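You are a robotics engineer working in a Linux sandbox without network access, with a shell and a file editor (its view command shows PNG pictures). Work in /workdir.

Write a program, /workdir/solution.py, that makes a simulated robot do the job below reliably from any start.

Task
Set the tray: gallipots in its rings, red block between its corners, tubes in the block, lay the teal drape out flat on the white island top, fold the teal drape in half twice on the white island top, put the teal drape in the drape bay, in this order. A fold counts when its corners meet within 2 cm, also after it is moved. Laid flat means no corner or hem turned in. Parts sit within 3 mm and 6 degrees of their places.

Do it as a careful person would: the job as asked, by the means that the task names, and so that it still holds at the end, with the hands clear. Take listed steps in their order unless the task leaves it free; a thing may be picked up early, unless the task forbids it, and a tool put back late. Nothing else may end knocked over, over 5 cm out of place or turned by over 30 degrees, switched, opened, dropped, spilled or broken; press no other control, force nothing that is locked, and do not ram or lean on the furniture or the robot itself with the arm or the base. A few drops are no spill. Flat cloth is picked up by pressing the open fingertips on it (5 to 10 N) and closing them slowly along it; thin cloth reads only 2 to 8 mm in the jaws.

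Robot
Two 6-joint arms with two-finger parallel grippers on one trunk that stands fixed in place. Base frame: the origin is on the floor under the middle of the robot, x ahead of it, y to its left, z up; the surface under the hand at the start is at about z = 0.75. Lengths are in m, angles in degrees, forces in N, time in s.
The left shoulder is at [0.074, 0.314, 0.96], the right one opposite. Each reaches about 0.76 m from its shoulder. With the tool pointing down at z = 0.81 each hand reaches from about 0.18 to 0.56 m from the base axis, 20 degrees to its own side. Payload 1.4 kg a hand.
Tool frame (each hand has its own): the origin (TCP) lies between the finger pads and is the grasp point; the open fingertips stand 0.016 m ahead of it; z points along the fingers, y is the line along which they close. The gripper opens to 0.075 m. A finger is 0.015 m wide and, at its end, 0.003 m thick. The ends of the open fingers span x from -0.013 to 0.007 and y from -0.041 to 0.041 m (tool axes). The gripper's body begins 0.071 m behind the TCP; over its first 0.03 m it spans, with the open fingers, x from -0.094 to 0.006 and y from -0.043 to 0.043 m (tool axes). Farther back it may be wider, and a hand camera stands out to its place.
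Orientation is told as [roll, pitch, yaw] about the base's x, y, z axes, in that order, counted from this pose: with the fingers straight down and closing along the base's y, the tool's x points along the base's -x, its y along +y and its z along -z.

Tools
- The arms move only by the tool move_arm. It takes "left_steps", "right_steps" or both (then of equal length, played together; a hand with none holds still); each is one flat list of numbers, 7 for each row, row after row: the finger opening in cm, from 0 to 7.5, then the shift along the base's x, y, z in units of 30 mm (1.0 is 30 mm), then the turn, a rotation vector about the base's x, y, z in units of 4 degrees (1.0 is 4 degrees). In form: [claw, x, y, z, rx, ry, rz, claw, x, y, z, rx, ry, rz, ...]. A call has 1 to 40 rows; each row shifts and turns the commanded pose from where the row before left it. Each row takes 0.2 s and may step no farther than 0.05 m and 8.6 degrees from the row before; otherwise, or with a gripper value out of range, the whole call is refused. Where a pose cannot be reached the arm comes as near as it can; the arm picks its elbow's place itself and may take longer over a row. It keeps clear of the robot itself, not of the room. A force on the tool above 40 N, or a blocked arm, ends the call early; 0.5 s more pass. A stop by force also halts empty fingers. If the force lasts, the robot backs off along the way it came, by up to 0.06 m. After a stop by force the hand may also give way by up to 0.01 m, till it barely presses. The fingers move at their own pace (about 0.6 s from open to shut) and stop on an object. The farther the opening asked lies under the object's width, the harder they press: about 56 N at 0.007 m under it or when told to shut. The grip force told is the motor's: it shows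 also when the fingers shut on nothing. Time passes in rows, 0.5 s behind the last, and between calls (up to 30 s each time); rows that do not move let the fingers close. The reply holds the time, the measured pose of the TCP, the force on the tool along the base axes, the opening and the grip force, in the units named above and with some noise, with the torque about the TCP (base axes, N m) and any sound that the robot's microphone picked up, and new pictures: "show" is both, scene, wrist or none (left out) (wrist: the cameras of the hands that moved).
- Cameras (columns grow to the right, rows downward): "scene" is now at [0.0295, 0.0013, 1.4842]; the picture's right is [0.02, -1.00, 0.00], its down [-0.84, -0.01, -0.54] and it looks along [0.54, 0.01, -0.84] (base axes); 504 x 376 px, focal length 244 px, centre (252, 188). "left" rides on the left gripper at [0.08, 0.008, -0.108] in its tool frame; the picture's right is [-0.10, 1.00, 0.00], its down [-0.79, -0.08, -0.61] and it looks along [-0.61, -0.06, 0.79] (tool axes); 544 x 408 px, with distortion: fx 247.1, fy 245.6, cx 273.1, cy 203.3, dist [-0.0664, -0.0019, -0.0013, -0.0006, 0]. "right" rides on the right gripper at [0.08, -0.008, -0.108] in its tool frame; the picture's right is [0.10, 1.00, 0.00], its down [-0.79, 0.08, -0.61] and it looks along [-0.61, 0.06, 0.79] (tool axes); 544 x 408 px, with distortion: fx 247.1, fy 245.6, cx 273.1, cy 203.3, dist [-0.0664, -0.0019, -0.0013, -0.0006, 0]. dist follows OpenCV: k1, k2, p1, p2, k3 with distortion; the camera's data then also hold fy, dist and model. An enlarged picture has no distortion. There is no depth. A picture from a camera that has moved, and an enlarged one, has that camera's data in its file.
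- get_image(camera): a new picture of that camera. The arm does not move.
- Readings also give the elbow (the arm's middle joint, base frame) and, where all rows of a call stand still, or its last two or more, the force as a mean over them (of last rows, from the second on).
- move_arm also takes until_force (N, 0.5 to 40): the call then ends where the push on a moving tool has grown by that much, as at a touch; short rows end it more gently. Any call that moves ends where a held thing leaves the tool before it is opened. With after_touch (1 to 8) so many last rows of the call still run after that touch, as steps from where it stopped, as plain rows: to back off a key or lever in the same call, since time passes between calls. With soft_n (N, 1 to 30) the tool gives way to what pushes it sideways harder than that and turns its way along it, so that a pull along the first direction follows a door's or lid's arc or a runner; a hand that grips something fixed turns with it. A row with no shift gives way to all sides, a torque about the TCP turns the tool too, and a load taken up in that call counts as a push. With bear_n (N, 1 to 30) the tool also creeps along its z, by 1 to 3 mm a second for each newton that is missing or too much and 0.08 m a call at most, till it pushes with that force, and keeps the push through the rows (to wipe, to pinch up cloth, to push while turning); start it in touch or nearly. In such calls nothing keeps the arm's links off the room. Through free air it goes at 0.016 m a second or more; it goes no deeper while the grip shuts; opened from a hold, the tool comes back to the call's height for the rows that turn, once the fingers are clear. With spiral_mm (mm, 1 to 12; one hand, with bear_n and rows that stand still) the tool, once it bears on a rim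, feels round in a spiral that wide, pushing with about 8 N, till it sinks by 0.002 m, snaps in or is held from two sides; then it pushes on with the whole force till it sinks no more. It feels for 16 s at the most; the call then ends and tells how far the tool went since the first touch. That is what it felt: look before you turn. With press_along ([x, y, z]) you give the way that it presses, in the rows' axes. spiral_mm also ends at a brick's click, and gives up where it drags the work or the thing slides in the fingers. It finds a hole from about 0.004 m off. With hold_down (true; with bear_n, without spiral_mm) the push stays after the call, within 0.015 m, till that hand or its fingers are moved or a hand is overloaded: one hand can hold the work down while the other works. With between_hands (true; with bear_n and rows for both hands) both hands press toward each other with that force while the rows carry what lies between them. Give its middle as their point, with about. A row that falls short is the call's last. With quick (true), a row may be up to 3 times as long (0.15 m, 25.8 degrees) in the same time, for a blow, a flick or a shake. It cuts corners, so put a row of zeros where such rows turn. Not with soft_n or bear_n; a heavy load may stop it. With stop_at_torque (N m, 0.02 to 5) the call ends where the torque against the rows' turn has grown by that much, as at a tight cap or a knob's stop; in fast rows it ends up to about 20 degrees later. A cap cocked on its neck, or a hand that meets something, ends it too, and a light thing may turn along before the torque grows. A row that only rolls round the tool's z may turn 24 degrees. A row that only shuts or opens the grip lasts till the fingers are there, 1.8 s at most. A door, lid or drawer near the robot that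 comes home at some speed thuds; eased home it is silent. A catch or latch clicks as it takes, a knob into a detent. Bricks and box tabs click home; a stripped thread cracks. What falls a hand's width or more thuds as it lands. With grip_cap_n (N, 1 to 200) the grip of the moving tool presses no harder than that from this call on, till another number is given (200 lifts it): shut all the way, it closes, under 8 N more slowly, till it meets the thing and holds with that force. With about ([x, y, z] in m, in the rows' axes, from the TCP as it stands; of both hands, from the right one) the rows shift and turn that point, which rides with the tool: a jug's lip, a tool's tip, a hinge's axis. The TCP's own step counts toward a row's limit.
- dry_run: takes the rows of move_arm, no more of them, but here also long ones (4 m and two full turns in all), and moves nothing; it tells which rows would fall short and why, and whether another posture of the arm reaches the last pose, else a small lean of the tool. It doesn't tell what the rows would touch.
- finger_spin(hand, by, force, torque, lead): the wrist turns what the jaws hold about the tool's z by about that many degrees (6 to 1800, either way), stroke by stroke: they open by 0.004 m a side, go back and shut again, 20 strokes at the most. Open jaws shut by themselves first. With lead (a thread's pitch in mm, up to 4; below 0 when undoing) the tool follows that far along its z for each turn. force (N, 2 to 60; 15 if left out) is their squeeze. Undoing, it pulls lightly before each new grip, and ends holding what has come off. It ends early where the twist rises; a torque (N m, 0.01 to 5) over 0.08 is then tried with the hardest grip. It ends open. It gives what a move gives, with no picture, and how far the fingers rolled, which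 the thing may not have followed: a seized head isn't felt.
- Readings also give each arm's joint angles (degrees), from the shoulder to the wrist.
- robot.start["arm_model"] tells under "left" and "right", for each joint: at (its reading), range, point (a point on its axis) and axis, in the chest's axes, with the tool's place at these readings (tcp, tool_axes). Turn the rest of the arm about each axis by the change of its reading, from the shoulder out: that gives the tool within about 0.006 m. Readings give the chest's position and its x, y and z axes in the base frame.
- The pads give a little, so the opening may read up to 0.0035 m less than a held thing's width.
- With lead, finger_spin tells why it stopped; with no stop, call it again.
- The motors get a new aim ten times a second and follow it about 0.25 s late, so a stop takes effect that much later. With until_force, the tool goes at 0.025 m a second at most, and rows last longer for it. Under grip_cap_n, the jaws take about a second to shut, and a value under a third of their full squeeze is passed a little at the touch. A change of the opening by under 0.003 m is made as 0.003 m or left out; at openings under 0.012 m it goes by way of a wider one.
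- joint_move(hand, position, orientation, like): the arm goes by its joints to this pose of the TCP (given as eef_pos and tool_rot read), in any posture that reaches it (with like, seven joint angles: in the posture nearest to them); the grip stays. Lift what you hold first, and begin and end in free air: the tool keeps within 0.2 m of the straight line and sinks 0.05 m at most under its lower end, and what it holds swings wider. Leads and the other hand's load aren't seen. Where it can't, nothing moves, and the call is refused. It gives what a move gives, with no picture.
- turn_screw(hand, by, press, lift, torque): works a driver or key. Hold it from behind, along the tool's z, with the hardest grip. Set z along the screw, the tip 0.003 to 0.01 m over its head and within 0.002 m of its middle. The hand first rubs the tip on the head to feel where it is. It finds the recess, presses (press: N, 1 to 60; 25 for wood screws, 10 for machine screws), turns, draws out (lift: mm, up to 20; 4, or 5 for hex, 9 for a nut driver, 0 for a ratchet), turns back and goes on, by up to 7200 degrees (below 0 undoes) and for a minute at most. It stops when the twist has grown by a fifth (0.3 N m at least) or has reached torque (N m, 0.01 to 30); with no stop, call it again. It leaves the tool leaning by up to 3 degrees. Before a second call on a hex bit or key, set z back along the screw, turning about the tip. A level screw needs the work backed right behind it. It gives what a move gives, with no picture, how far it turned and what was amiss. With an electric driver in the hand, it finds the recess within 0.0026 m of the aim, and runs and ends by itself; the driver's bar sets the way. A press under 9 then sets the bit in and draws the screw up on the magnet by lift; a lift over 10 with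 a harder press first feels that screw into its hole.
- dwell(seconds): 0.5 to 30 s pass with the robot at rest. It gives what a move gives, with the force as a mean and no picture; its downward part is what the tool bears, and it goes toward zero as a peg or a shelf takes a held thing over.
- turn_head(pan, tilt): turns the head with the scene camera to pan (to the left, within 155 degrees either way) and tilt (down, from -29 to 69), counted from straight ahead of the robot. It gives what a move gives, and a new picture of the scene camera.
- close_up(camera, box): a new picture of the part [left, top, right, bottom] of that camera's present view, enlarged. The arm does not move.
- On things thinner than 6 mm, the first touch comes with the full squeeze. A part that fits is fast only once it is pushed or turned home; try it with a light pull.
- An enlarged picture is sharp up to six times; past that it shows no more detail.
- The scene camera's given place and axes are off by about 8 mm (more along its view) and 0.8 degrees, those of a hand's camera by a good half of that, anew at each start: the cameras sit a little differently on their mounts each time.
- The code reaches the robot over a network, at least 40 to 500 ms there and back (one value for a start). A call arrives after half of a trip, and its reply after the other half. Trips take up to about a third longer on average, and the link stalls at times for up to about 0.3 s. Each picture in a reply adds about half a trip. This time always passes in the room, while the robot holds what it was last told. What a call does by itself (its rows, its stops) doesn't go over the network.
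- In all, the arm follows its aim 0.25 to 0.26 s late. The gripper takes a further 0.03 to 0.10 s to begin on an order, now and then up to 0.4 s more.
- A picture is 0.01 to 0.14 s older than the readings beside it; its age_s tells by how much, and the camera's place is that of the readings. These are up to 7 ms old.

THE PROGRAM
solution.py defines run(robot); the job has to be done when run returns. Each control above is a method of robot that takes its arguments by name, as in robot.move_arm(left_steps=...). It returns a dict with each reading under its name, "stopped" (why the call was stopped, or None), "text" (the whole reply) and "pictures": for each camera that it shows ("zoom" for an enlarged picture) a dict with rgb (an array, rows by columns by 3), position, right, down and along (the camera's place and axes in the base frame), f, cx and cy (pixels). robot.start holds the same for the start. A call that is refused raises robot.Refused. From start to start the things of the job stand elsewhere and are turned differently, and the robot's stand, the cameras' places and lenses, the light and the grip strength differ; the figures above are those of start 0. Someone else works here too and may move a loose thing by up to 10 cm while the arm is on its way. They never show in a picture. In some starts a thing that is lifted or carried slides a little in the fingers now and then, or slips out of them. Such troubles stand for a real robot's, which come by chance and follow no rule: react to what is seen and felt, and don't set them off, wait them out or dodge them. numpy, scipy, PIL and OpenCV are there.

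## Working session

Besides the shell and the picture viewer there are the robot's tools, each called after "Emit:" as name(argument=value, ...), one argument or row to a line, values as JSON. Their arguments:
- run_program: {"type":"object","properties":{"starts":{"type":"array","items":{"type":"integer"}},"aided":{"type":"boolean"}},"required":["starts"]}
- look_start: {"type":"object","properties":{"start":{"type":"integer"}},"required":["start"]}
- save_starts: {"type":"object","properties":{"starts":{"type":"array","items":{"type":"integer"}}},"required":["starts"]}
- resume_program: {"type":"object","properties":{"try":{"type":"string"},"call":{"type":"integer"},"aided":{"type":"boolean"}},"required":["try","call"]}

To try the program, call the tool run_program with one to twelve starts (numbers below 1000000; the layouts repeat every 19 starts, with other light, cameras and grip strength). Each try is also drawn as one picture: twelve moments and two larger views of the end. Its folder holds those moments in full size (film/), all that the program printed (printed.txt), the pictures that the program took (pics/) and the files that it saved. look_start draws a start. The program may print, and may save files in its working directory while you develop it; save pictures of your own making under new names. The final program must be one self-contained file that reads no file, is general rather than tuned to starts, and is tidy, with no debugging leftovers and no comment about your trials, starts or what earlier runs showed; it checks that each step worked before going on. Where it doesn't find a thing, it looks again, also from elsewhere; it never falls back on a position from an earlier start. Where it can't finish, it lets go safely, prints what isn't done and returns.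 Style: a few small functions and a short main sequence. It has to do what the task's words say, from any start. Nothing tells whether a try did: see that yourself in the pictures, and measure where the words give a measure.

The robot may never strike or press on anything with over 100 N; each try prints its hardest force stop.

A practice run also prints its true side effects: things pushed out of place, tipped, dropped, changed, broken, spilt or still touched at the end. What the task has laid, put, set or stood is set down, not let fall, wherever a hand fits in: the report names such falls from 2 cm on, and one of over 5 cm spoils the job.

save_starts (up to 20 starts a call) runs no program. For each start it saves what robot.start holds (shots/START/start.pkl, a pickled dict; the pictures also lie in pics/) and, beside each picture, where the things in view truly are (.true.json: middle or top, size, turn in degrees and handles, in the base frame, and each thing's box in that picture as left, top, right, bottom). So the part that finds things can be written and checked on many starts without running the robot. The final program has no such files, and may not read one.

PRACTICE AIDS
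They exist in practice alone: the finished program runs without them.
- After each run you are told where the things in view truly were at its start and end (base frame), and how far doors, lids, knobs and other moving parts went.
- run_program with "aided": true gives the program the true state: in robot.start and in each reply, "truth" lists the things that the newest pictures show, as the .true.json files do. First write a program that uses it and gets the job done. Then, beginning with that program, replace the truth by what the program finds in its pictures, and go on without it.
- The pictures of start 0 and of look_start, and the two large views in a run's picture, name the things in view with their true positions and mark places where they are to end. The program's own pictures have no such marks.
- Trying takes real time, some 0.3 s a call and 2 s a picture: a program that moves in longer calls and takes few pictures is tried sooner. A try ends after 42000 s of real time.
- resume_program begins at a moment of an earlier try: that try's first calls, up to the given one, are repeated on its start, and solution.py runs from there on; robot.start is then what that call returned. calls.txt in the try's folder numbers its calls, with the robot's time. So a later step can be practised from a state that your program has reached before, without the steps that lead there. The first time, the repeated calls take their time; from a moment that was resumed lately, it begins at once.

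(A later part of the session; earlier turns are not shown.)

Emit:
run_program(
  starts=[208,209,211,212,213,214,215,216,217,218,205,203],
  aided=true,
)

```text
start 208: the program ran to its end; ended at 445 s after 253 calls; force stops 0; side effects: none; picture: runs/166_start208/film.png
truly, at the start (base frame, m): steel gallipot middle [0.264, 0.394, 0.765], turned 2.0 degrees; steel gallipot middle [0.339, 0.383, 0.765], turned -96.0 degrees; red tube block middle [0.463, 0.364, 0.764], turned -113.0 degrees; flushing tube middle [0.559, 0.379, 0.794], turned -73.0 degrees; flushing tube middle [0.601, 0.392, 0.794], turned -73.0 degrees; teal drape middle [0.411, -0.253, 0.756], its own corners [[0.267, -0.152, 0.751], [0.363, -0.491, 0.751], [0.529, -0.342, 0.751], [0.439, -0.018, 0.751]], 48% lying open; white island top top [0.475, -0.165, 0.75], turned -90.0 degrees; drape bay top [0.486, 0.18, 0.754], turned -90.0 degrees; transfer tray middle [0.428, 0.18, 0.76], turned -90.0 degrees; island labels drawer middle [0.36, 0.115, 0.617], slid to 0.0 (shut 0.0, open 0.361)
truly, at the end (base frame, m): steel gallipot middle [0.264, 0.394, 0.765], turned 2.0 degrees; steel gallipot middle [0.339, 0.383, 0.765], turned -96.0 degrees; red tube block middle [0.463, 0.364, 0.764], turned -113.0 degrees; flushing tube middle [0.56, 0.379, 0.794], turned -67.0 degrees; flushing tube middle [0.601, 0.392, 0.794], turned -73.0 degrees; teal drape middle [0.48, 0.185, 0.76], its own corners [[0.558, 0.077, 0.757], [0.568, 0.088, 0.757], [0.554, 0.084, 0.764], [0.553, 0.076, 0.755]], 25% lying open; white island top top [0.475, -0.165, 0.75], turned -90.0 degrees; drape bay top [0.486, 0.18, 0.754], turned -90.0 degrees; island denuding drawer middle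 [0.36, -0.495, 0.617], slid to 0.0 (shut 0.0, open 0.361); yellow carry incubator lid middle [0.329, -0.905, 0.913], turned to -0.0 degrees (shut 0.0, open 95.0); yellow carry incubator middle [0.34, -0.905, 0.838], turned 90.0 degrees
truly, parts that move: island labels drawer slides from 0 (shut) to 361 (open) mm: 0 at the start, 0 to 0 on the way, 0 at the end; island denuding drawer slides from 0 (shut) to 361 (open) mm: 0 at the start, 0 to 0 on the way, 0 at the end; yellow carry incubator lid turns from 0 (shut) to 95 (open) degrees: -0 at the start, -0 to -0 on the way, -0 at the end; island tissue drawer slides from 0 (shut) to 361 (open) mm: 0 at the start, 0 to 0 on the way, 0 at the end; island blocks drawer slides from 0 (shut) to 361 (open) mm: 0 at the start, 0 to 0 on the way, 0 at the end; island fourth cable flap turns from 0 (shut) to 95 (open) degrees: -0 at the start, -0 to -0 on the way, -0 at the end; island third cable flap turns from 0 (shut) to 95 (open) degrees: -0 at the start, -0 to -0 on the way, -0 at the end

start 209: the program ran to its end; ended at 514 s after 259 calls; force stops 0; side effects: none; picture: runs/166_start209/film.png
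truly, at the start (base frame, m): steel gallipot middle [0.287, 0.375, 0.765], turned -32.0 degrees; steel gallipot middle [0.36, 0.375, 0.765], turned -90.0 degrees; red tube block middle [0.425, 0.362, 0.764], turned -100.0 degrees; flushing tube middle [0.519, 0.37, 0.794], turned -107.0 degrees; flushing tube middle [0.561, 0.357, 0.794], turned -107.0 degrees; teal drape middle [0.434, -0.245, 0.756], its own corners [[0.354, -0.088, 0.751], [0.28, -0.433, 0.751], [0.496, -0.38, 0.751], [0.569, -0.05, 0.751]], 48% lying open; white island top top [0.475, -0.165, 0.75], turned -90.0 degrees; drape bay top [0.486, 0.18, 0.754], turned -90.0 degrees; transfer tray middle [0.428, 0.18, 0.76], turned -90.0 degrees; island labels drawer middle [0.36, 0.115, 0.617], slid to 0.0 (shut 0.0, open 0.361); white tube stand middle [0.54, 0.363, 0.763], turned -107.0 degrees
truly, at the end (base frame, m): steel gallipot middle [0.287, 0.375, 0.765], turned -32.0 degrees; steel gallipot middle [0.36, 0.375, 0.765], turned -90.0 degrees; red tube block middle [0.425, 0.362, 0.764], turned -100.0 degrees; flushing tube middle [0.519, 0.37, 0.794], turned -107.0 degrees; flushing tube middle [0.561, 0.357, 0.794], turned -107.0 degrees; teal drape middle [0.483, 0.194, 0.761], its own corners [[0.565, 0.09, 0.761], [0.577, 0.104, 0.757], [0.565, 0.098, 0.761], [0.559, 0.088, 0.755]], 25% lying open; white island top top [0.475, -0.165, 0.75], turned -90.0 degrees; drape bay top [0.486, 0.18, 0.754], turned -90.0 degrees; island denuding drawer middle [0.36, -0.495, 0.617], slid to 0.0 (shut 0.0, open 0.361); yellow carry incubator lid middle [0.329, -0.905, 0.913], turned to -0.0 degrees (shut 0.0, open 95.0); yellow carry incubator middle [0.34, -0.905, 0.838], turned 90.0 degrees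; white tube stand middle [0.54, 0.363, 0.763], turned -107.0 degrees; yellow carry incubator power switch middle [0.472, -0.843, 0.807], turned to -11.0 degrees (shut -11.0, open 11.0)
truly, parts that move: island labels drawer slides from 0 (shut) to 361 (open) mm: 0 at the start, 0 to 0 on the way, 0 at the end; island denuding drawer slides from 0 (shut) to 361 (open) mm: 0 at the start, 0 to 0 on the way, 0 at the end; yellow carry incubator lid turns from 0 (shut) to 95 (open) degrees: -0 at the start, -0 to -0 on the way, -0 at the end; island tissue drawer slides from 0 (shut) to 361 (open) mm: 0 at the start, 0 to 0 on the way, 0 at the end; yellow carry incubator power switch turns from -11 (shut) to 11 (open) degrees: -11 at the start, -11 to -11 on the way, -11 at the end; island fourth cable flap turns from 0 (shut) to 95 (open) degrees: -0 at the start, -0 to -0 on the way, -0 at the end; island blocks drawer slides from 0 (shut) to 361 (open) mm: 0 at the start, 0 to 0 on the way, 0 at the end; island third cable flap turns from 0 (shut) to 95 (open) degrees: -0 at the start, -0 to -0 on the way, -0 at the end

start 211: the program ran to its end; ended at 532 s after 276 calls; force stops 0; side effects: none; picture: runs/166_start211/film.png
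truly, at the start (base frame, m): steel gallipot middle [0.286, 0.352, 0.765], turned -104.0 degrees; steel gallipot middle [0.37, 0.327, 0.765], turned -84.0 degrees; red tube block middle [0.484, 0.326, 0.764], turned -111.0 degrees; flushing tube middle [0.573, 0.314, 0.794], turned -62.0 degrees; flushing tube middle [0.612, 0.335, 0.794], turned -62.0 degrees; teal drape middle [0.353, -0.274, 0.756], its own corners [[0.236, -0.142, 0.751], [0.249, -0.494, 0.751], [0.446, -0.39, 0.751], [0.435, -0.053, 0.751]], 48% lying open; white island top top [0.475, -0.215, 0.75], turned -90.0 degrees; drape bay top [0.486, 0.13, 0.754], turned -90.0 degrees; transfer tray middle [0.428, 0.13, 0.76], turned -90.0 degrees; island labels drawer middle [0.36, 0.065, 0.617], slid to 0.0 (shut 0.0, open 0.361); white tube stand middle [0.593, 0.324, 0.763], turned -62.0 degrees
truly, at the end (base frame, m): steel gallipot middle [0.286, 0.352, 0.765], turned -104.0 degrees; steel gallipot middle [0.37, 0.327, 0.765], turned -84.0 degrees; red tube block middle [0.484, 0.326, 0.764], turned -111.0 degrees; flushing tube middle [0.573, 0.314, 0.794], turned -62.0 degrees; flushing tube middle [0.612, 0.335, 0.794], turned -62.0 degrees; teal drape middle [0.482, 0.142, 0.76], its own corners [[0.557, 0.033, 0.756], [0.568, 0.038, 0.756], [0.562, 0.043, 0.762], [0.56, 0.041, 0.755]], 26% lying open; white island top top [0.475, -0.215, 0.75], turned -90.0 degrees; drape bay top [0.486, 0.13, 0.754], turned -90.0 degrees; island denuding drawer middle [0.36, -0.545, 0.617], slid to 0.0 (shut 0.0, open 0.361)
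truly, parts that move: island labels drawer slides from 0 (shut) to 361 (open) mm: 0 at the start, 0 to 0 on the way, 0 at the end; island denuding drawer slides from 0 (shut) to 361 (open) mm: 0 at the start, 0 to 0 on the way, 0 at the end; yellow carry incubator lid turns from 0 (shut) to 95 (open) degrees: -0 at the start, -0 to -0 on the way, -0 at the end; island tissue drawer slides from 0 (shut) to 361 (open) mm: 0 at the start, 0 to 0 on the way, 0 at the end; island blocks drawer slides from 0 (shut) to 361 (open) mm: 0 at the start, 0 to 0 on the way, 0 at the end; island fourth cable flap turns from 0 (shut) to 95 (open) degrees: -0 at the start, -0 to -0 on the way, -0 at the end; island third cable flap turns from 0 (shut) to 95 (open) degrees: -0 at the start, -0 to -0 on the way, -0 at the end

start 212: the program ran to its end; ended at 54 s after 28 calls; force stops 0; side effects: none; picture: runs/166_start212/film.png
truly, at the start (base frame, m): steel gallipot middle [0.314, 0.423, 0.765], turned 122.0 degrees; steel gallipot middle [0.399, 0.449, 0.765], turned -63.0 degrees; red tube block middle [0.531, 0.421, 0.764], turned -99.0 degrees; flushing tube middle [0.629, 0.447, 0.794], turned -86.0 degrees; flushing tube middle [0.673, 0.45, 0.794], turned -86.0 degrees; teal drape middle [0.429, -0.178, 0.756], its own corners [[0.363, -0.015, 0.751], [0.259, -0.352, 0.751], [0.479, -0.318, 0.751], [0.58, 0.004, 0.751]], 47% lying open; white island top top [0.525, -0.115, 0.75], turned -90.0 degrees; drape bay top [0.536, 0.23, 0.754], turned -90.0 degrees; transfer tray middle [0.478, 0.23, 0.76], turned -90.0 degrees; island labels drawer middle [0.41, 0.165, 0.617], slid to 0.0 (shut 0.0, open 0.361)
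truly, at the end (base frame, m): steel gallipot middle [0.314, 0.423, 0.765], turned 122.0 degrees; steel gallipot middle [0.399, 0.449, 0.765], turned -63.0 degrees; red tube block middle [0.531, 0.421, 0.764], turned -99.0 degrees; flushing tube middle [0.629, 0.447, 0.794], turned -86.0 degrees; flushing tube middle [0.673, 0.45, 0.794], turned -86.0 degrees; teal drape middle [0.429, -0.178, 0.756], its own corners [[0.363, -0.015, 0.751], [0.259, -0.352, 0.751], [0.479, -0.318, 0.751], [0.58, 0.004, 0.751]], 47% lying open; white island top top [0.525, -0.115, 0.75], turned -90.0 degrees; drape bay top [0.536, 0.23, 0.754], turned -90.0 degrees; yellow carry incubator lid middle [0.379, -0.855, 0.913], turned to -0.0 degrees (shut 0.0, open 95.0); island denuding drawer middle [0.41, -0.445, 0.617], slid to 0.0 (shut 0.0, open 0.361); yellow carry incubator middle [0.39, -0.855, 0.838], turned 90.0 degrees; transfer tray middle [0.478, 0.23, 0.76], turned -90.0 degrees
truly, parts that move: island labels drawer slides from 0 (shut) to 361 (open) mm: 0 at the start, 0 to 0 on the way, 0 at the end; yellow carry incubator lid turns from 0 (shut) to 95 (open) degrees: -0 at the start, -0 to -0 on the way, -0 at the end; island denuding drawer slides from 0 (shut) to 361 (open) mm: 0 at the start, 0 to 0 on the way, 0 at the end; island tissue drawer slides from 0 (shut) to 361 (open) mm: 0 at the start, 0 to 0 on the way, 0 at the end
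Stopped because the right hand's camera did not find the tray's marks. Not done: x, lay the drape out flat, fold the drape in half, turn it for the second fold, fold it in half again, stow.

start 213: the program ran to its end; ended at 472 s after 268 calls; force stops 0; side effects: none; picture: runs/166_start213/film.png
truly, at the start (base frame, m): steel gallipot middle [0.306, 0.308, 0.765], turned -158.0 degrees; steel gallipot middle [0.438, 0.328, 0.765], turned -105.0 degrees; red tube block middle [0.497, 0.331, 0.764], turned -91.0 degrees; flushing tube middle [0.553, 0.345, 0.794], turned -90.0 degrees; flushing tube middle [0.597, 0.345, 0.794], turned -90.0 degrees; teal drape middle [0.443, -0.259, 0.756], its own corners [[0.305, -0.148, 0.751], [0.378, -0.493, 0.751], [0.554, -0.357, 0.751], [0.486, -0.026, 0.751]], 47% lying open; white island top top [0.525, -0.215, 0.75], turned -90.0 degrees; drape bay top [0.536, 0.13, 0.754], turned -90.0 degrees; transfer tray middle [0.478, 0.13, 0.76], turned -90.0 degrees; island labels drawer middle [0.41, 0.065, 0.617], slid to 0.0 (shut 0.0, open 0.361); white tube stand middle [0.575, 0.345, 0.763], turned -90.0 degrees
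truly, at the end (base frame, m): steel gallipot middle [0.306, 0.308, 0.765], turned -158.0 degrees; steel gallipot middle [0.438, 0.328, 0.765], turned -105.0 degrees; red tube block middle [0.497, 0.331, 0.764], turned -91.0 degrees; flushing tube middle [0.553, 0.345, 0.794], turned -90.0 degrees; flushing tube middle [0.597, 0.345, 0.794], turned -90.0 degrees; teal drape middle [0.529, 0.138, 0.761], its own corners [[0.613, 0.033, 0.757], [0.614, 0.039, 0.758], [0.605, 0.044, 0.76], [0.604, 0.032, 0.755]], 25% lying open; white island top top [0.525, -0.215, 0.75], turned -90.0 degrees; drape bay top [0.536, 0.13, 0.754], turned -90.0 degrees; island denuding drawer middle [0.41, -0.545, 0.617], slid to 0.0 (shut 0.0, open 0.361)
truly, parts that move: island labels drawer slides from 0 (shut) to 361 (open) mm: 0 at the start, 0 to 0 on the way, 0 at the end; island denuding drawer slides from 0 (shut) to 361 (open) mm: 0 at the start, 0 to 0 on the way, 0 at the end; island tissue drawer slides from 0 (shut) to 361 (open) mm: 0 at the start, 0 to 0 on the way, 0 at the end; island blocks drawer slides from 0 (shut) to 361 (open) mm: 0 at the start, 0 to 0 on the way, 0 at the end; island fourth cable flap turns from 0 (shut) to 95 (open) degrees: -0 at the start, -0 to -0 on the way, -0 at the end; island third cable flap turns from 0 (shut) to 95 (open) degrees: -0 at the start, -0 to -0 on the way, -0 at the end

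start 214: the program ran to its end; ended at 480 s after 257 calls; force stops 0; side effects: none; picture: runs/166_start214/film.png
truly, at the start (base frame, m): steel gallipot middle [0.297, 0.436, 0.765], turned -108.0 degrees; steel gallipot middle [0.391, 0.409, 0.765], turned -100.0 degrees; red tube block middle [0.505, 0.425, 0.764], turned -90.0 degrees; flushing tube middle [0.578, 0.427, 0.794], turned -68.0 degrees; flushing tube middle [0.619, 0.443, 0.794], turned -68.0 degrees; teal drape middle [0.461, -0.187, 0.756], its own corners [[0.399, -0.021, 0.751], [0.286, -0.355, 0.751], [0.508, -0.327, 0.751], [0.617, -0.009, 0.751]], 48% lying open; white island top top [0.525, -0.115, 0.75], turned -90.0 degrees; drape bay top [0.536, 0.23, 0.754], turned -90.0 degrees; transfer tray middle [0.478, 0.23, 0.76], turned -90.0 degrees; island labels drawer middle [0.41, 0.165, 0.617], slid to 0.0 (shut 0.0, open 0.361); white tube stand middle [0.599, 0.435, 0.763], turned -68.0 degrees
truly, at the end (base frame, m): steel gallipot middle [0.297, 0.436, 0.765], turned -108.0 degrees; steel gallipot middle [0.391, 0.409, 0.765], turned -100.0 degrees; red tube block middle [0.505, 0.425, 0.764], turned -90.0 degrees; flushing tube middle [0.578, 0.429, 0.794], turned -57.0 degrees; flushing tube middle [0.618, 0.443, 0.794], turned -80.0 degrees; teal drape middle [0.528, 0.237, 0.76], its own corners [[0.606, 0.129, 0.757], [0.605, 0.135, 0.759], [0.598, 0.13, 0.76], [0.609, 0.129, 0.755]], 25% lying open; white island top top [0.525, -0.115, 0.75], turned -90.0 degrees; drape bay top [0.536, 0.23, 0.754], turned -90.0 degrees; yellow carry incubator lid middle [0.379, -0.855, 0.913], turned to -0.0 degrees (shut 0.0, open 95.0); yellow carry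 incubator middle [0.39, -0.855, 0.838], turned 90.0 degrees; island denuding drawer middle [0.41, -0.445, 0.617], slid to 0.0 (shut 0.0, open 0.361); yellow carry incubator power switch middle [0.522, -0.793, 0.807], turned to -11.0 degrees (shut -11.0, open 11.0)
truly, parts that move: island labels drawer slides from 0 (shut) to 361 (open) mm: 0 at the start, 0 to 0 on the way, 0 at the end; island denuding drawer slides from 0 (shut) to 361 (open) mm: 0 at the start, 0 to 0 on the way, 0 at the end; yellow carry incubator lid turns from 0 (shut) to 95 (open) degrees: -0 at the start, -0 to -0 on the way, -0 at the end; island tissue drawer slides from 0 (shut) to 361 (open) mm: 0 at the start, 0 to 0 on the way, 0 at the end; island fourth cable flap turns from 0 (shut) to 95 (open) degrees: -0 at the start, -0 to -0 on the way, -0 at the end; island blocks drawer slides from 0 (shut) to 361 (open) mm: 0 at the start, 0 to 0 on the way, 0 at the end; island third cable flap turns from 0 (shut) to 95 (open) degrees: -0 at the start, -0 to -0 on the way, -0 at the end; yellow carry incubator power switch turns from -11 (shut) to 11 (open) degrees: -11 at the start, -11 to -11 on the way, -11 at the end

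start 215: the program ran to its end; ended at 535 s after 263 calls; force stops 0; side effects: none; picture: runs/166_start215/film.png
truly, at the start (base frame, m): steel gallipot middle [0.335, 0.45, 0.765], turned -66.0 degrees; steel gallipot middle [0.407, 0.444, 0.765], turned -100.0 degrees; red tube block middle [0.478, 0.443, 0.764], turned -91.0 degrees; flushing tube middle [0.542, 0.437, 0.794], turned -93.0 degrees; flushing tube middle [0.586, 0.435, 0.794], turned -93.0 degrees; teal drape middle [0.432, -0.176, 0.756], its own corners [[0.348, -0.021, 0.751], [0.283, -0.368, 0.751], [0.497, -0.309, 0.751], [0.562, 0.022, 0.751]], 48% lying open; white island top top [0.525, -0.115, 0.75], turned -90.0 degrees; drape bay top [0.536, 0.23, 0.754], turned -90.0 degrees; transfer tray middle [0.478, 0.23, 0.76], turned -90.0 degrees; island labels drawer middle [0.41, 0.165, 0.617], slid to 0.0 (shut 0.0, open 0.361)
truly, at the end (base frame, m): steel gallipot middle [0.335, 0.45, 0.765], turned -66.0 degrees; steel gallipot middle [0.407, 0.444, 0.765], turned -100.0 degrees; red tube block middle [0.478, 0.443, 0.764], turned -91.0 degrees; flushing tube middle [0.542, 0.437, 0.794], turned -93.0 degrees; flushing tube middle [0.586, 0.435, 0.794], turned -93.0 degrees; teal drape middle [0.524, 0.234, 0.761], its own corners [[0.601, 0.125, 0.757], [0.603, 0.13, 0.758], [0.596, 0.128, 0.761], [0.599, 0.127, 0.755]], 25% lying open; white island top top [0.525, -0.115, 0.75], turned -90.0 degrees; drape bay top [0.536, 0.23, 0.754], turned -90.0 degrees; yellow carry incubator lid middle [0.379, -0.855, 0.913], turned to -0.0 degrees (shut 0.0, open 95.0); island denuding drawer middle [0.41, -0.445, 0.617], slid to 0.0 (shut 0.0, open 0.361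); yellow carry incubator middle [0.39, -0.855, 0.838], turned 90.0 degrees; white tube stand middle [0.564, 0.436, 0.763], turned -93.0 degrees
truly, parts that move: island labels drawer slides from 0 (shut) to 361 (open) mm: 0 at the start, 0 to 0 on the way, 0 at the end; yellow carry incubator lid turns from 0 (shut) to 95 (open) degrees: -0 at the start, -0 to -0 on the way, -0 at the end; island denuding drawer slides from 0 (shut) to 361 (open) mm: 0 at the start, 0 to 0 on the way, 0 at the end; island tissue drawer slides from 0 (shut) to 361 (open) mm: 0 at the start, 0 to 0 on the way, 0 at the end; island blocks drawer slides from 0 (shut) to 361 (open) mm: 0 at the start, 0 to 0 on the way, 0 at the end; island fourth cable flap turns from 0 (shut) to 95 (open) degrees: -0 at the start, -0 to -0 on the way, -0 at the end; island third cable flap turns from 0 (shut) to 95 (open) degrees: -0 at the start, -0 to -0 on the way, -0 at the end

start 216: the program ran to its end; ended at 554 s after 275 calls; force stops 0; side effects: none; picture: runs/166_start216/film.png
truly, at the start (base frame, m): steel gallipot middle [0.292, 0.447, 0.765], turned -98.0 degrees; steel gallipot middle [0.354, 0.402, 0.765], turned -90.0 degrees; red tube block middle [0.469, 0.431, 0.764], turned -92.0 degrees; flushing tube middle [0.595, 0.449, 0.794], turned -102.0 degrees; flushing tube middle [0.638, 0.44, 0.794], turned -102.0 degrees; teal drape middle [0.428, -0.198, 0.756], its own corners [[0.322, -0.057, 0.751], [0.308, -0.41, 0.751], [0.512, -0.32, 0.751], [0.527, 0.017, 0.751]], 47% lying open; white island top top [0.525, -0.115, 0.75], turned -90.0 degrees; drape bay top [0.536, 0.23, 0.754], turned -90.0 degrees; transfer tray middle [0.478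, 0.23, 0.76], turned -90.0 degrees; island labels drawer middle [0.41, 0.165, 0.617], slid to 0.0 (shut 0.0, open 0.361); white tube stand middle [0.617, 0.445, 0.763], turned -102.0 degrees
truly, at the end (base frame, m): steel gallipot middle [0.292, 0.447, 0.765], turned -98.0 degrees; steel gallipot middle [0.354, 0.402, 0.765], turned -90.0 degrees; red tube block middle [0.469, 0.431, 0.764], turned -92.0 degrees; flushing tube middle [0.589, 0.45, 0.794], turned -111.0 degrees; flushing tube middle [0.631, 0.438, 0.794], turned -117.0 degrees; teal drape middle [0.532, 0.236, 0.762], its own corners [[0.617, 0.132, 0.757], [0.621, 0.139, 0.757], [0.609, 0.14, 0.761], [0.616, 0.137, 0.755]], 24% lying open; white island top top [0.525, -0.115, 0.75], turned -90.0 degrees; drape bay top [0.536, 0.23, 0.754], turned -90.0 degrees; yellow carry incubator lid middle [0.379, -0.855, 0.913], turned to -0.0 degrees (shut 0.0, open 95.0); island denuding drawer middle [0.41, -0.445, 0.617], slid to 0.0 (shut 0.0, open 0.361); yellow carry incubator middle [0.39, -0.855, 0.838], turned 90.0 degrees; yellow carry incubator power switch middle [0.522, -0.793, 0.807], turned to -11.0 degrees (shut -11.0, open 11.0); yellow carry incubator latch middle [0.497, -0.855, 0.933], turned to 0.0 degrees (shut 0.0, open 90.0)
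truly, parts that move: island labels drawer slides from 0 (shut) to 361 (open) mm: 0 at the start, 0 to 0 on the way, 0 at the end; island denuding drawer slides from 0 (shut) to 361 (open) mm: 0 at the start, 0 to 0 on the way, 0 at the end; yellow carry incubator lid turns from 0 (shut) to 95 (open) degrees: -0 at the start, -0 to -0 on the way, -0 at the end; island tissue drawer slides from 0 (shut) to 361 (open) mm: 0 at the start, 0 to 0 on the way, 0 at the end; island blocks drawer slides from 0 (shut) to 361 (open) mm: 0 at the start, 0 to 0 on the way, 0 at the end; island fourth cable flap turns from 0 (shut) to 95 (open) degrees: -0 at the start, -0 to -0 on the way, -0 at the end; island third cable flap turns from 0 (shut) to 95 (open) degrees: -0 at the start, -0 to -0 on the way, -0 at the end; yellow carry incubator latch turns from 0 (shut) to 90 (open) degrees: 0 at the start, 0 to 0 on the way, 0 at the end

start 217: the program ran to its end; ended at 582 s after 258 calls; force stops 0; side effects: et stand tipped; picture: runs/166_start217/film.png
truly, at the start (base frame, m): steel gallipot middle [0.248, 0.361, 0.765], turned -91.0 degrees; steel gallipot middle [0.371, 0.371, 0.765], turned -70.0 degrees; red tube block middle [0.494, 0.393, 0.764], turned -120.0 degrees; flushing tube middle [0.58, 0.377, 0.794], turned -67.0 degrees; flushing tube middle [0.621, 0.395, 0.794], turned -67.0 degrees; teal drape middle [0.418, -0.247, 0.756], its own corners [[0.322, -0.099, 0.751], [0.283, -0.45, 0.751], [0.492, -0.375, 0.751], [0.533, -0.041, 0.751]], 48% lying open; white island top top [0.475, -0.165, 0.75], turned -90.0 degrees; drape bay top [0.486, 0.18, 0.754], turned -90.0 degrees; transfer tray middle [0.428, 0.18, 0.76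], turned -90.0 degrees; island labels drawer middle [0.36, 0.115, 0.617], slid to 0.0 (shut 0.0, open 0.361); white tube stand middle [0.6, 0.386, 0.763], turned -67.0 degrees
truly, at the end (base frame, m): steel gallipot middle [0.248, 0.361, 0.765], turned -91.0 degrees; steel gallipot middle [0.371, 0.371, 0.765], turned -70.0 degrees; red tube block middle [0.494, 0.393, 0.764], turned -120.0 degrees; flushing tube middle [0.614, 0.307, 0.778], turned -130.0 degrees; flushing tube middle [0.654, 0.329, 0.774], turned 112.0 degrees; teal drape middle [0.475, 0.184, 0.76], its own corners [[0.556, 0.079, 0.756], [0.559, 0.081, 0.757], [0.544, 0.076, 0.76], [0.547, 0.076, 0.755]], 25% lying open; white island top top [0.475, -0.165, 0.75], turned -90.0 degrees; drape bay top [0.486, 0.18, 0.754], turned -90.0 degrees; island denuding drawer middle [0.36, -0.495, 0.617], slid to 0.0 (shut 0.0, open 0.361); yellow carry incubator lid middle [0.329, -0.905, 0.913], turned to -0.0 degrees (shut 0.0, open 95.0); yellow carry incubator middle [0.34, -0.905, 0.838], turned 90.0 degrees
truly, parts that move: island labels drawer slides from 0 (shut) to 361 (open) mm: 0 at the start, 0 to 0 on the way, 0 at the end; island denuding drawer slides from 0 (shut) to 361 (open) mm: 0 at the start, 0 to 0 on the way, 0 at the end; yellow carry incubator lid turns from 0 (shut) to 95 (open) degrees: -0 at the start, -0 to -0 on the way, -0 at the end; island tissue drawer slides from 0 (shut) to 361 (open) mm: 0 at the start, 0 to 0 on the way, 0 at the end; island blocks drawer slides from 0 (shut) to 361 (open) mm: 0 at the start, 0 to 0 on the way, 0 at the end; island fourth cable flap turns from 0 (shut) to 95 (open) degrees: -0 at the start, -0 to -0 on the way, -0 at the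 end; island third cable flap turns from 0 (shut) to 95 (open) degrees: -0 at the start, -0 to -0 on the way, -0 at the end

start 218: the program ran to its end; ended at 541 s after 269 calls; force stops 0; side effects: none; picture: runs/166_start218/film.png
truly, at the start (base frame, m): steel gallipot middle [0.295, 0.306, 0.765], turned -78.0 degrees; steel gallipot middle [0.361, 0.283, 0.765], turned -91.0 degrees; red tube block middle [0.435, 0.279, 0.764], turned -99.0 degrees; flushing tube middle [0.529, 0.255, 0.794], turned -75.0 degrees; flushing tube middle [0.571, 0.266, 0.794], turned -75.0 degrees; teal drape middle [0.462, -0.344, 0.756], its own corners [[0.314, -0.248, 0.751], [0.423, -0.584, 0.751], [0.583, -0.43, 0.751], [0.482, -0.108, 0.751]], 48% lying open; white island top top [0.475, -0.265, 0.75], turned -90.0 degrees; drape bay top [0.486, 0.08, 0.754], turned -90.0 degrees; transfer tray middle [0.428, 0.08, 0.76], turned -90.0 degrees; island labels drawer middle [0.36, 0.015, 0.617], slid to 0.0 (shut 0.0, open 0.361); white tube stand middle [0.55, 0.261, 0.763], turned -75.0 degrees
truly, at the end (base frame, m): steel gallipot middle [0.295, 0.306, 0.765], turned -78.0 degrees; steel gallipot middle [0.361, 0.283, 0.765], turned -91.0 degrees; red tube block middle [0.435, 0.279, 0.764], turned -99.0 degrees; flushing tube middle [0.529, 0.256, 0.794], turned -86.0 degrees; flushing tube middle [0.571, 0.267, 0.794], turned -64.0 degrees; teal drape middle [0.473, 0.086, 0.76], its own corners [[0.551, -0.023, 0.755], [0.554, -0.021, 0.756], [0.544, -0.018, 0.76], [0.554, -0.014, 0.755]], 25% lying open; white island top top [0.475, -0.265, 0.75], turned -90.0 degrees; drape bay top [0.486, 0.08, 0.754], turned -90.0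 degrees; island denuding drawer middle [0.36, -0.595, 0.617], slid to 0.0 (shut 0.0, open 0.361)
truly, parts that move: island labels drawer slides from 0 (shut) to 361 (open) mm: 0 at the start, 0 to 0 on the way, 0 at the end; island denuding drawer slides from 0 (shut) to 361 (open) mm: 0 at the start, 0 to 0 on the way, 0 at the end; island tissue drawer slides from 0 (shut) to 361 (open) mm: 0 at the start, 0 to 0 on the way, 0 at the end; island third cable flap turns from 0 (shut) to 95 (open) degrees: -0 at the start, -0 to -0 on the way, -0 at the end; island blocks drawer slides from 0 (shut) to 361 (open) mm: 0 at the start, 0 to 0 on the way, 0 at the end; island fourth cable flap turns from 0 (shut) to 95 (open) degrees: -0 at the start, -0 to -0 on the way, -0 at the end

start 205: the program ran to its end; ended at 478 s after 273 calls; force stops 0; side effects: none; picture: runs/166_start205/film.png
truly, at the start (base frame, m): steel gallipot middle [0.284, 0.257, 0.765], turned -91.0 degrees; steel gallipot middle [0.36, 0.287, 0.765], turned 32.0 degrees; red tube block middle [0.437, 0.266, 0.764], turned -104.0 degrees; flushing tube middle [0.498, 0.283, 0.794], turned -99.0 degrees; flushing tube middle [0.542, 0.276, 0.794], turned -99.0 degrees; teal drape middle [0.414, -0.339, 0.756], its own corners [[0.265, -0.245, 0.751], [0.379, -0.579, 0.751], [0.537, -0.422, 0.751], [0.43, -0.102, 0.751]], 48% lying open; white island top top [0.475, -0.265, 0.75], turned -90.0 degrees; drape bay top [0.486, 0.08, 0.754], turned -90.0 degrees; transfer tray middle [0.428, 0.08, 0.76], turned -90.0 degrees; white tube stand middle [0.52, 0.279, 0.763], turned -99.0 degrees; island labels drawer middle [0.36, 0.015, 0.617], slid to 0.0 (shut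 0.0, open 0.361)
truly, at the end (base frame, m): steel gallipot middle [0.284, 0.257, 0.765], turned -91.0 degrees; steel gallipot middle [0.36, 0.287, 0.765], turned 32.0 degrees; red tube block middle [0.437, 0.266, 0.764], turned -104.0 degrees; flushing tube middle [0.498, 0.283, 0.794], turned -99.0 degrees; flushing tube middle [0.542, 0.276, 0.794], turned -99.0 degrees; teal drape middle [0.467, 0.081, 0.761], its own corners [[0.538, -0.031, 0.756], [0.532, -0.029, 0.758], [0.521, -0.028, 0.76], [0.535, -0.038, 0.755]], 25% lying open; white island top top [0.475, -0.265, 0.75], turned -90.0 degrees; drape bay top [0.486, 0.08, 0.754], turned -90.0 degrees; island denuding drawer middle [0.36, -0.595, 0.617], slid to 0.0 (shut 0.0, open 0.361)
truly, parts that move: island labels drawer slides from 0 (shut) to 361 (open) mm: 0 at the start, 0 to 0 on the way, 0 at the end; island denuding drawer slides from 0 (shut) to 361 (open) mm: 0 at the start, 0 to 0 on the way, 0 at the end; island tissue drawer slides from 0 (shut) to 361 (open) mm: 0 at the start, 0 to 0 on the way, 0 at the end; island blocks drawer slides from 0 (shut) to 361 (open) mm: 0 at the start, 0 to 0 on the way, 0 at the end; island third cable flap turns from 0 (shut) to 95 (open) degrees: -0 at the start, -0 to -0 on the way, -0 at the end; island fourth cable flap turns from 0 (shut) to 95 (open) degrees: -0 at the start, -0 to -0 on the way, -0 at the end

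start 203: the program ran to its end; ended at 525 s after 265 calls; force stops 0; side effects: none; picture: runs/166_start203/film.png
truly, at the start (base frame, m): steel gallipot middle [0.247, 0.454, 0.765], turned 100.0 degrees; steel gallipot middle [0.361, 0.408, 0.765], turned -108.0 degrees; red tube block middle [0.432, 0.428, 0.764], turned -86.0 degrees; flushing tube middle [0.516, 0.416, 0.794], turned -62.0 degrees; flushing tube middle [0.555, 0.437, 0.794], turned -62.0 degrees; teal drape middle [0.36, -0.146, 0.756], its own corners [[0.237, -0.018, 0.751], [0.267, -0.37, 0.751], [0.458, -0.257, 0.751], [0.432, 0.08, 0.751]], 47% lying open; white island top top [0.475, -0.115, 0.75], turned -90.0 degrees; drape bay top [0.486, 0.23, 0.754], turned -90.0 degrees; transfer tray middle [0.428, 0.23, 0.76], turned -90.0 degrees; island labels drawer middle [0.36, 0.165, 0.617], slid to 0.0 (shut 0.0, open 0.361); white tube stand middle [0.535, 0.427, 0.763], turned -62.0 degrees
truly, at the end (base frame, m): steel gallipot middle [0.247, 0.454, 0.765], turned 100.0 degrees; steel gallipot middle [0.361, 0.408, 0.765], turned -108.0 degrees; red tube block middle [0.432, 0.428, 0.764], turned -86.0 degrees; flushing tube middle [0.517, 0.416, 0.794], turned -62.0 degrees; flushing tube middle [0.555, 0.437, 0.794], turned -50.0 degrees; teal drape middle [0.474, 0.23, 0.762], its own corners [[0.546, 0.122, 0.756], [0.558, 0.128, 0.757], [0.546, 0.125, 0.76], [0.548, 0.123, 0.755]], 23% lying open; white island top top [0.475, -0.115, 0.75], turned -90.0 degrees; drape bay top [0.486, 0.23, 0.754], turned -90.0 degrees; yellow carry incubator lid middle [0.329, -0.855, 0.913], turned to -0.0 degrees (shut 0.0, open 95.0); island denuding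 drawer middle [0.36, -0.445, 0.617], slid to 0.0 (shut 0.0, open 0.361); yellow carry incubator middle [0.34, -0.855, 0.838], turned 90.0 degrees; yellow carry incubator power switch middle [0.472, -0.793, 0.807], turned to -11.0 degrees (shut -11.0, open 11.0); yellow carry incubator latch middle [0.447, -0.855, 0.933], turned to 0.0 degrees (shut 0.0, open 90.0); white tube stand middle [0.536, 0.426, 0.763], turned -62.0 degrees; transfer tray middle [0.428, 0.23, 0.76], turned -90.0 degrees
truly, parts that move: island labels drawer slides from 0 (shut) to 361 (open) mm: 0 at the start, 0 to 0 on the way, 0 at the end; island denuding drawer slides from 0 (shut) to 361 (open) mm: 0 at the start, 0 to 0 on the way, 0 at the end; yellow carry incubator lid turns from 0 (shut) to 95 (open) degrees: -0 at the start, -0 to -0 on the way, -0 at the end; yellow carry incubator latch turns from 0 (shut) to 90 (open) degrees: 0 at the start, 0 to 0 on the way, 0 at the end; island tissue drawer slides from 0 (shut) to 361 (open) mm: 0 at the start, 0 to 0 on the way, 0 at the end; island blocks drawer slides from 0 (shut) to 361 (open) mm: 0 at the start, 0 to 0 on the way, 0 at the end; island fourth cable flap turns from 0 (shut) to 95 (open) degrees: -0 at the start, -0 to -0 on the way, -0 at the end; island third cable flap turns from 0 (shut) to 95 (open) degrees: -0 at the start, -0 to -0 on the way, -0 at the end
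```

```bash
cd /workdir && grep -h "PEEKX\|key V" runs/166_start*/log.txt | head -60; echo; cat runs/166_start212/log.txt | head -80; cat runs/166_start212/printed.txt | tail
```

```text
NOTE key V 0
PEEKX p 225 227
PEEKX b 260 262
NOTE key V 1
PEEKX p 234 236
PEEKX b 268 270
NOTE key V 1
PEEKX p 214 216
PEEKX b 248 250
NOTE key V 1
PEEKX p 223 225
PEEKX b 254 256
NOTE key V 0
PEEKX p 235 237
PEEKX b 271 273
NOTE key V 0
NOTE key V 0
PEEKX p 224 226
PEEKX b 263 265
NOTE key V 0
PEEKX p 217 219
PEEKX b 252 254
NOTE key V 1
PEEKX p 221 223
PEEKX b 258 260
NOTE key V 1
PEEKX p 232 234
PEEKX b 270 272
NOTE key V 1
PEEKX p 216 218
PEEKX b 253 255
NOTE key V 0
PEEKX p 229 231
PEEKX b 264 266

NOTE key V 0
#1 move_arm t=4.1 | l n=17 at [0.1702 0.5297 0.9375] err [ 0.2 -0.3 -2.5][ 0.1  0.3  0.3 -0.3 -0.  -0.1] F[ 0.1 -1.   1.6] w=0.0749 g=0.0 | r n=17 at [ 0.1689 -0.5293  0.9395] err [-1.1  0.7 -0.5][ 0.2  0.2 -0.   0.3  0.5  0.2] F[ 2.9 -4.6  1.3] w=0.0749 g=0.1 
#2 turn_head t=5.4 {'pan': -6, 'tilt': 58}
#3 close_up t=None {'camera': 'scene', 'box': [138, 194, 222, 257]}
#4 move_arm t=10.5 | l n=19 at [0.3507 0.2109 0.8827] err [-0.2  0.5 -0.1][-0.1 -0.   0.   0.  -0.1  0.2] F[-2.2  1.3  0.8] w=0.0749 g=0.0 
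#5 get_image t=None {'camera': 'left'} taken
#6 move_arm t=13.4 | l n=8 at [0.3892 0.2062 0.8218] err [1.8 0.3 0.3][-0.1 -0.3  0.3 -0.7 -0.  -0.2] F[-3.3  0.7  0.4] w=0.0749 g=0.1 
#7 get_image t=None {'camera': 'left'} taken
#8 move_arm t=16.3 | l n=8 at [0.3508 0.2156 0.8624] err [ 0.5  0.3 -2.7][-0.   0.5  0.  -0.3  0.1  0.1] F[ 4.9  0.3 -0.6] w=0.0749 g=0.0 
#9 get_image t=None {'camera': 'left'} taken
#10 move_arm t=19.2 | l n=8 at [0.3385 0.2167 0.8482] err [-0.4  0.8  0.5][ 0.1  0.  -0.3  0.6  0.4 -0. ] F[ 5.  -0.5 -0.6] w=0.0749 g=0.1 
#11 get_image t=None {'camera': 'left'} taken
#12 move_arm t=23.2 | l n=13 at [0.1679 0.5295 0.9367] err [-2.1 -0.5 -3.3][-0.4  0.   0.8 -0.6 -0.1 -0.4] F[-0.7 -2.8 -0.4] w=0.0749 g=0.1 
#13 move_arm t=30.0 | r n=30 at [0.3075 0.172  0.8788] err [-0.8 -0.2  2.2][-0.  -0.3  0.1  0.2 -0.3 -0. ] F[ -4.1 -11.6  -1.4] w=0.0749 g=0.0 
#14 get_image t=None {'camera': 'right'} taken
#15 move_arm t=32.9 | r n=8 at [0.3554 0.1717 0.8316] err [ 0.6 -0.5 -0.4][-0.2 -0.2  0.5 -0.4 -0.4 -0.2] F[-5.1 -7.3 -0.5] w=0.0749 g=0.0 
#16 get_image t=None {'camera': 'right'} taken
#17 move_arm t=35.9 | r n=8 at [0.3466 0.1715 0.8572] err [ 1.3  1.8 -6. ][ 0.   1.1 -0.7 -0.2  0.1 -0.1] F[ 0.5  2.1 -1.2] w=0.0749 g=0.0 
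#18 get_image t=None {'camera': 'right'} taken
#19 move_arm t=38.9 | r n=8 at [0.3398 0.2088 0.8479] err [-1.3  1.1  0.3][ 0.2  0.1 -0.2  0.1  0.1  0.3] F[ -4.2 -10.    0.3] w=0.0749 g=0.0 
#20 get_image t=None {'camera': 'right'} taken
#21 move_arm t=41.0 | r n=4 at [0.3034 0.178  0.8926] err [ 0.2 -1.4 -0.5][-0.1 -0.1  0.2  0.1 -0.1 -0.3] F[5.  9.  1.1] w=0.0749 g=0.0 
#22 get_image t=None {'camera': 'right'} taken
#23 move_arm t=44.0 | r n=8 at [0.3316 0.16   0.8962] err [-0.9 -0.1 -1.2][ 0.  -0.1  0.4 -0.2 -0.1  0.2] F[-4.8 -8.2 -1.9] w=0.0749 g=0.1 
#24 get_image t=None {'camera': 'right'} taken
NOTE FAILED Failed("the right hand's camera did not find the tray's marks") [('run', 2004), ('get_bearings', 738)]
#25 move_arm t=45.5 | r n=1 at [0.3318 0.16   0.8964] err [ 0.2 -0.   0.2][ 0.  -0.  -0.  -0.   0.1 -0.1] F[-3.2 -4.7 -0.6] w=0.0749 g=0.0 
#26 move_arm t=52.0 | r n=29 at [ 0.1686 -0.53    0.9412] err [-1.4 -0.   1.2][ 0.1 -0.7  0.4 -0.3  0.6  0.1] F[ 2.3 -4.2  0.3] w=0.0749 g=0.1 
#27 move_arm t=52.9 | l n=1 at [0.1677 0.5297 0.9368] err [-0.2  0.2  0.1][-0.  0. -0.  0.  0. -0.] F[ 0.8 -1.6  0.2] w=0.0749 g=0.0 
#28 move_arm t=53.8 | l n=1 at [0.1698 0.5299 0.9395] err [-0.2 -0.1 -0.5][-0.   0.1  0.1 -0.   0.  -0. ] F[-2.3 -2.3 -1.4] w=0.0749 g=0.1 
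Stopped because the right hand's camera did not find the tray's marks. Not done: x, lay the drape out flat, fold the drape in half, turn it for the second fold, fold it in half again, stow.
```

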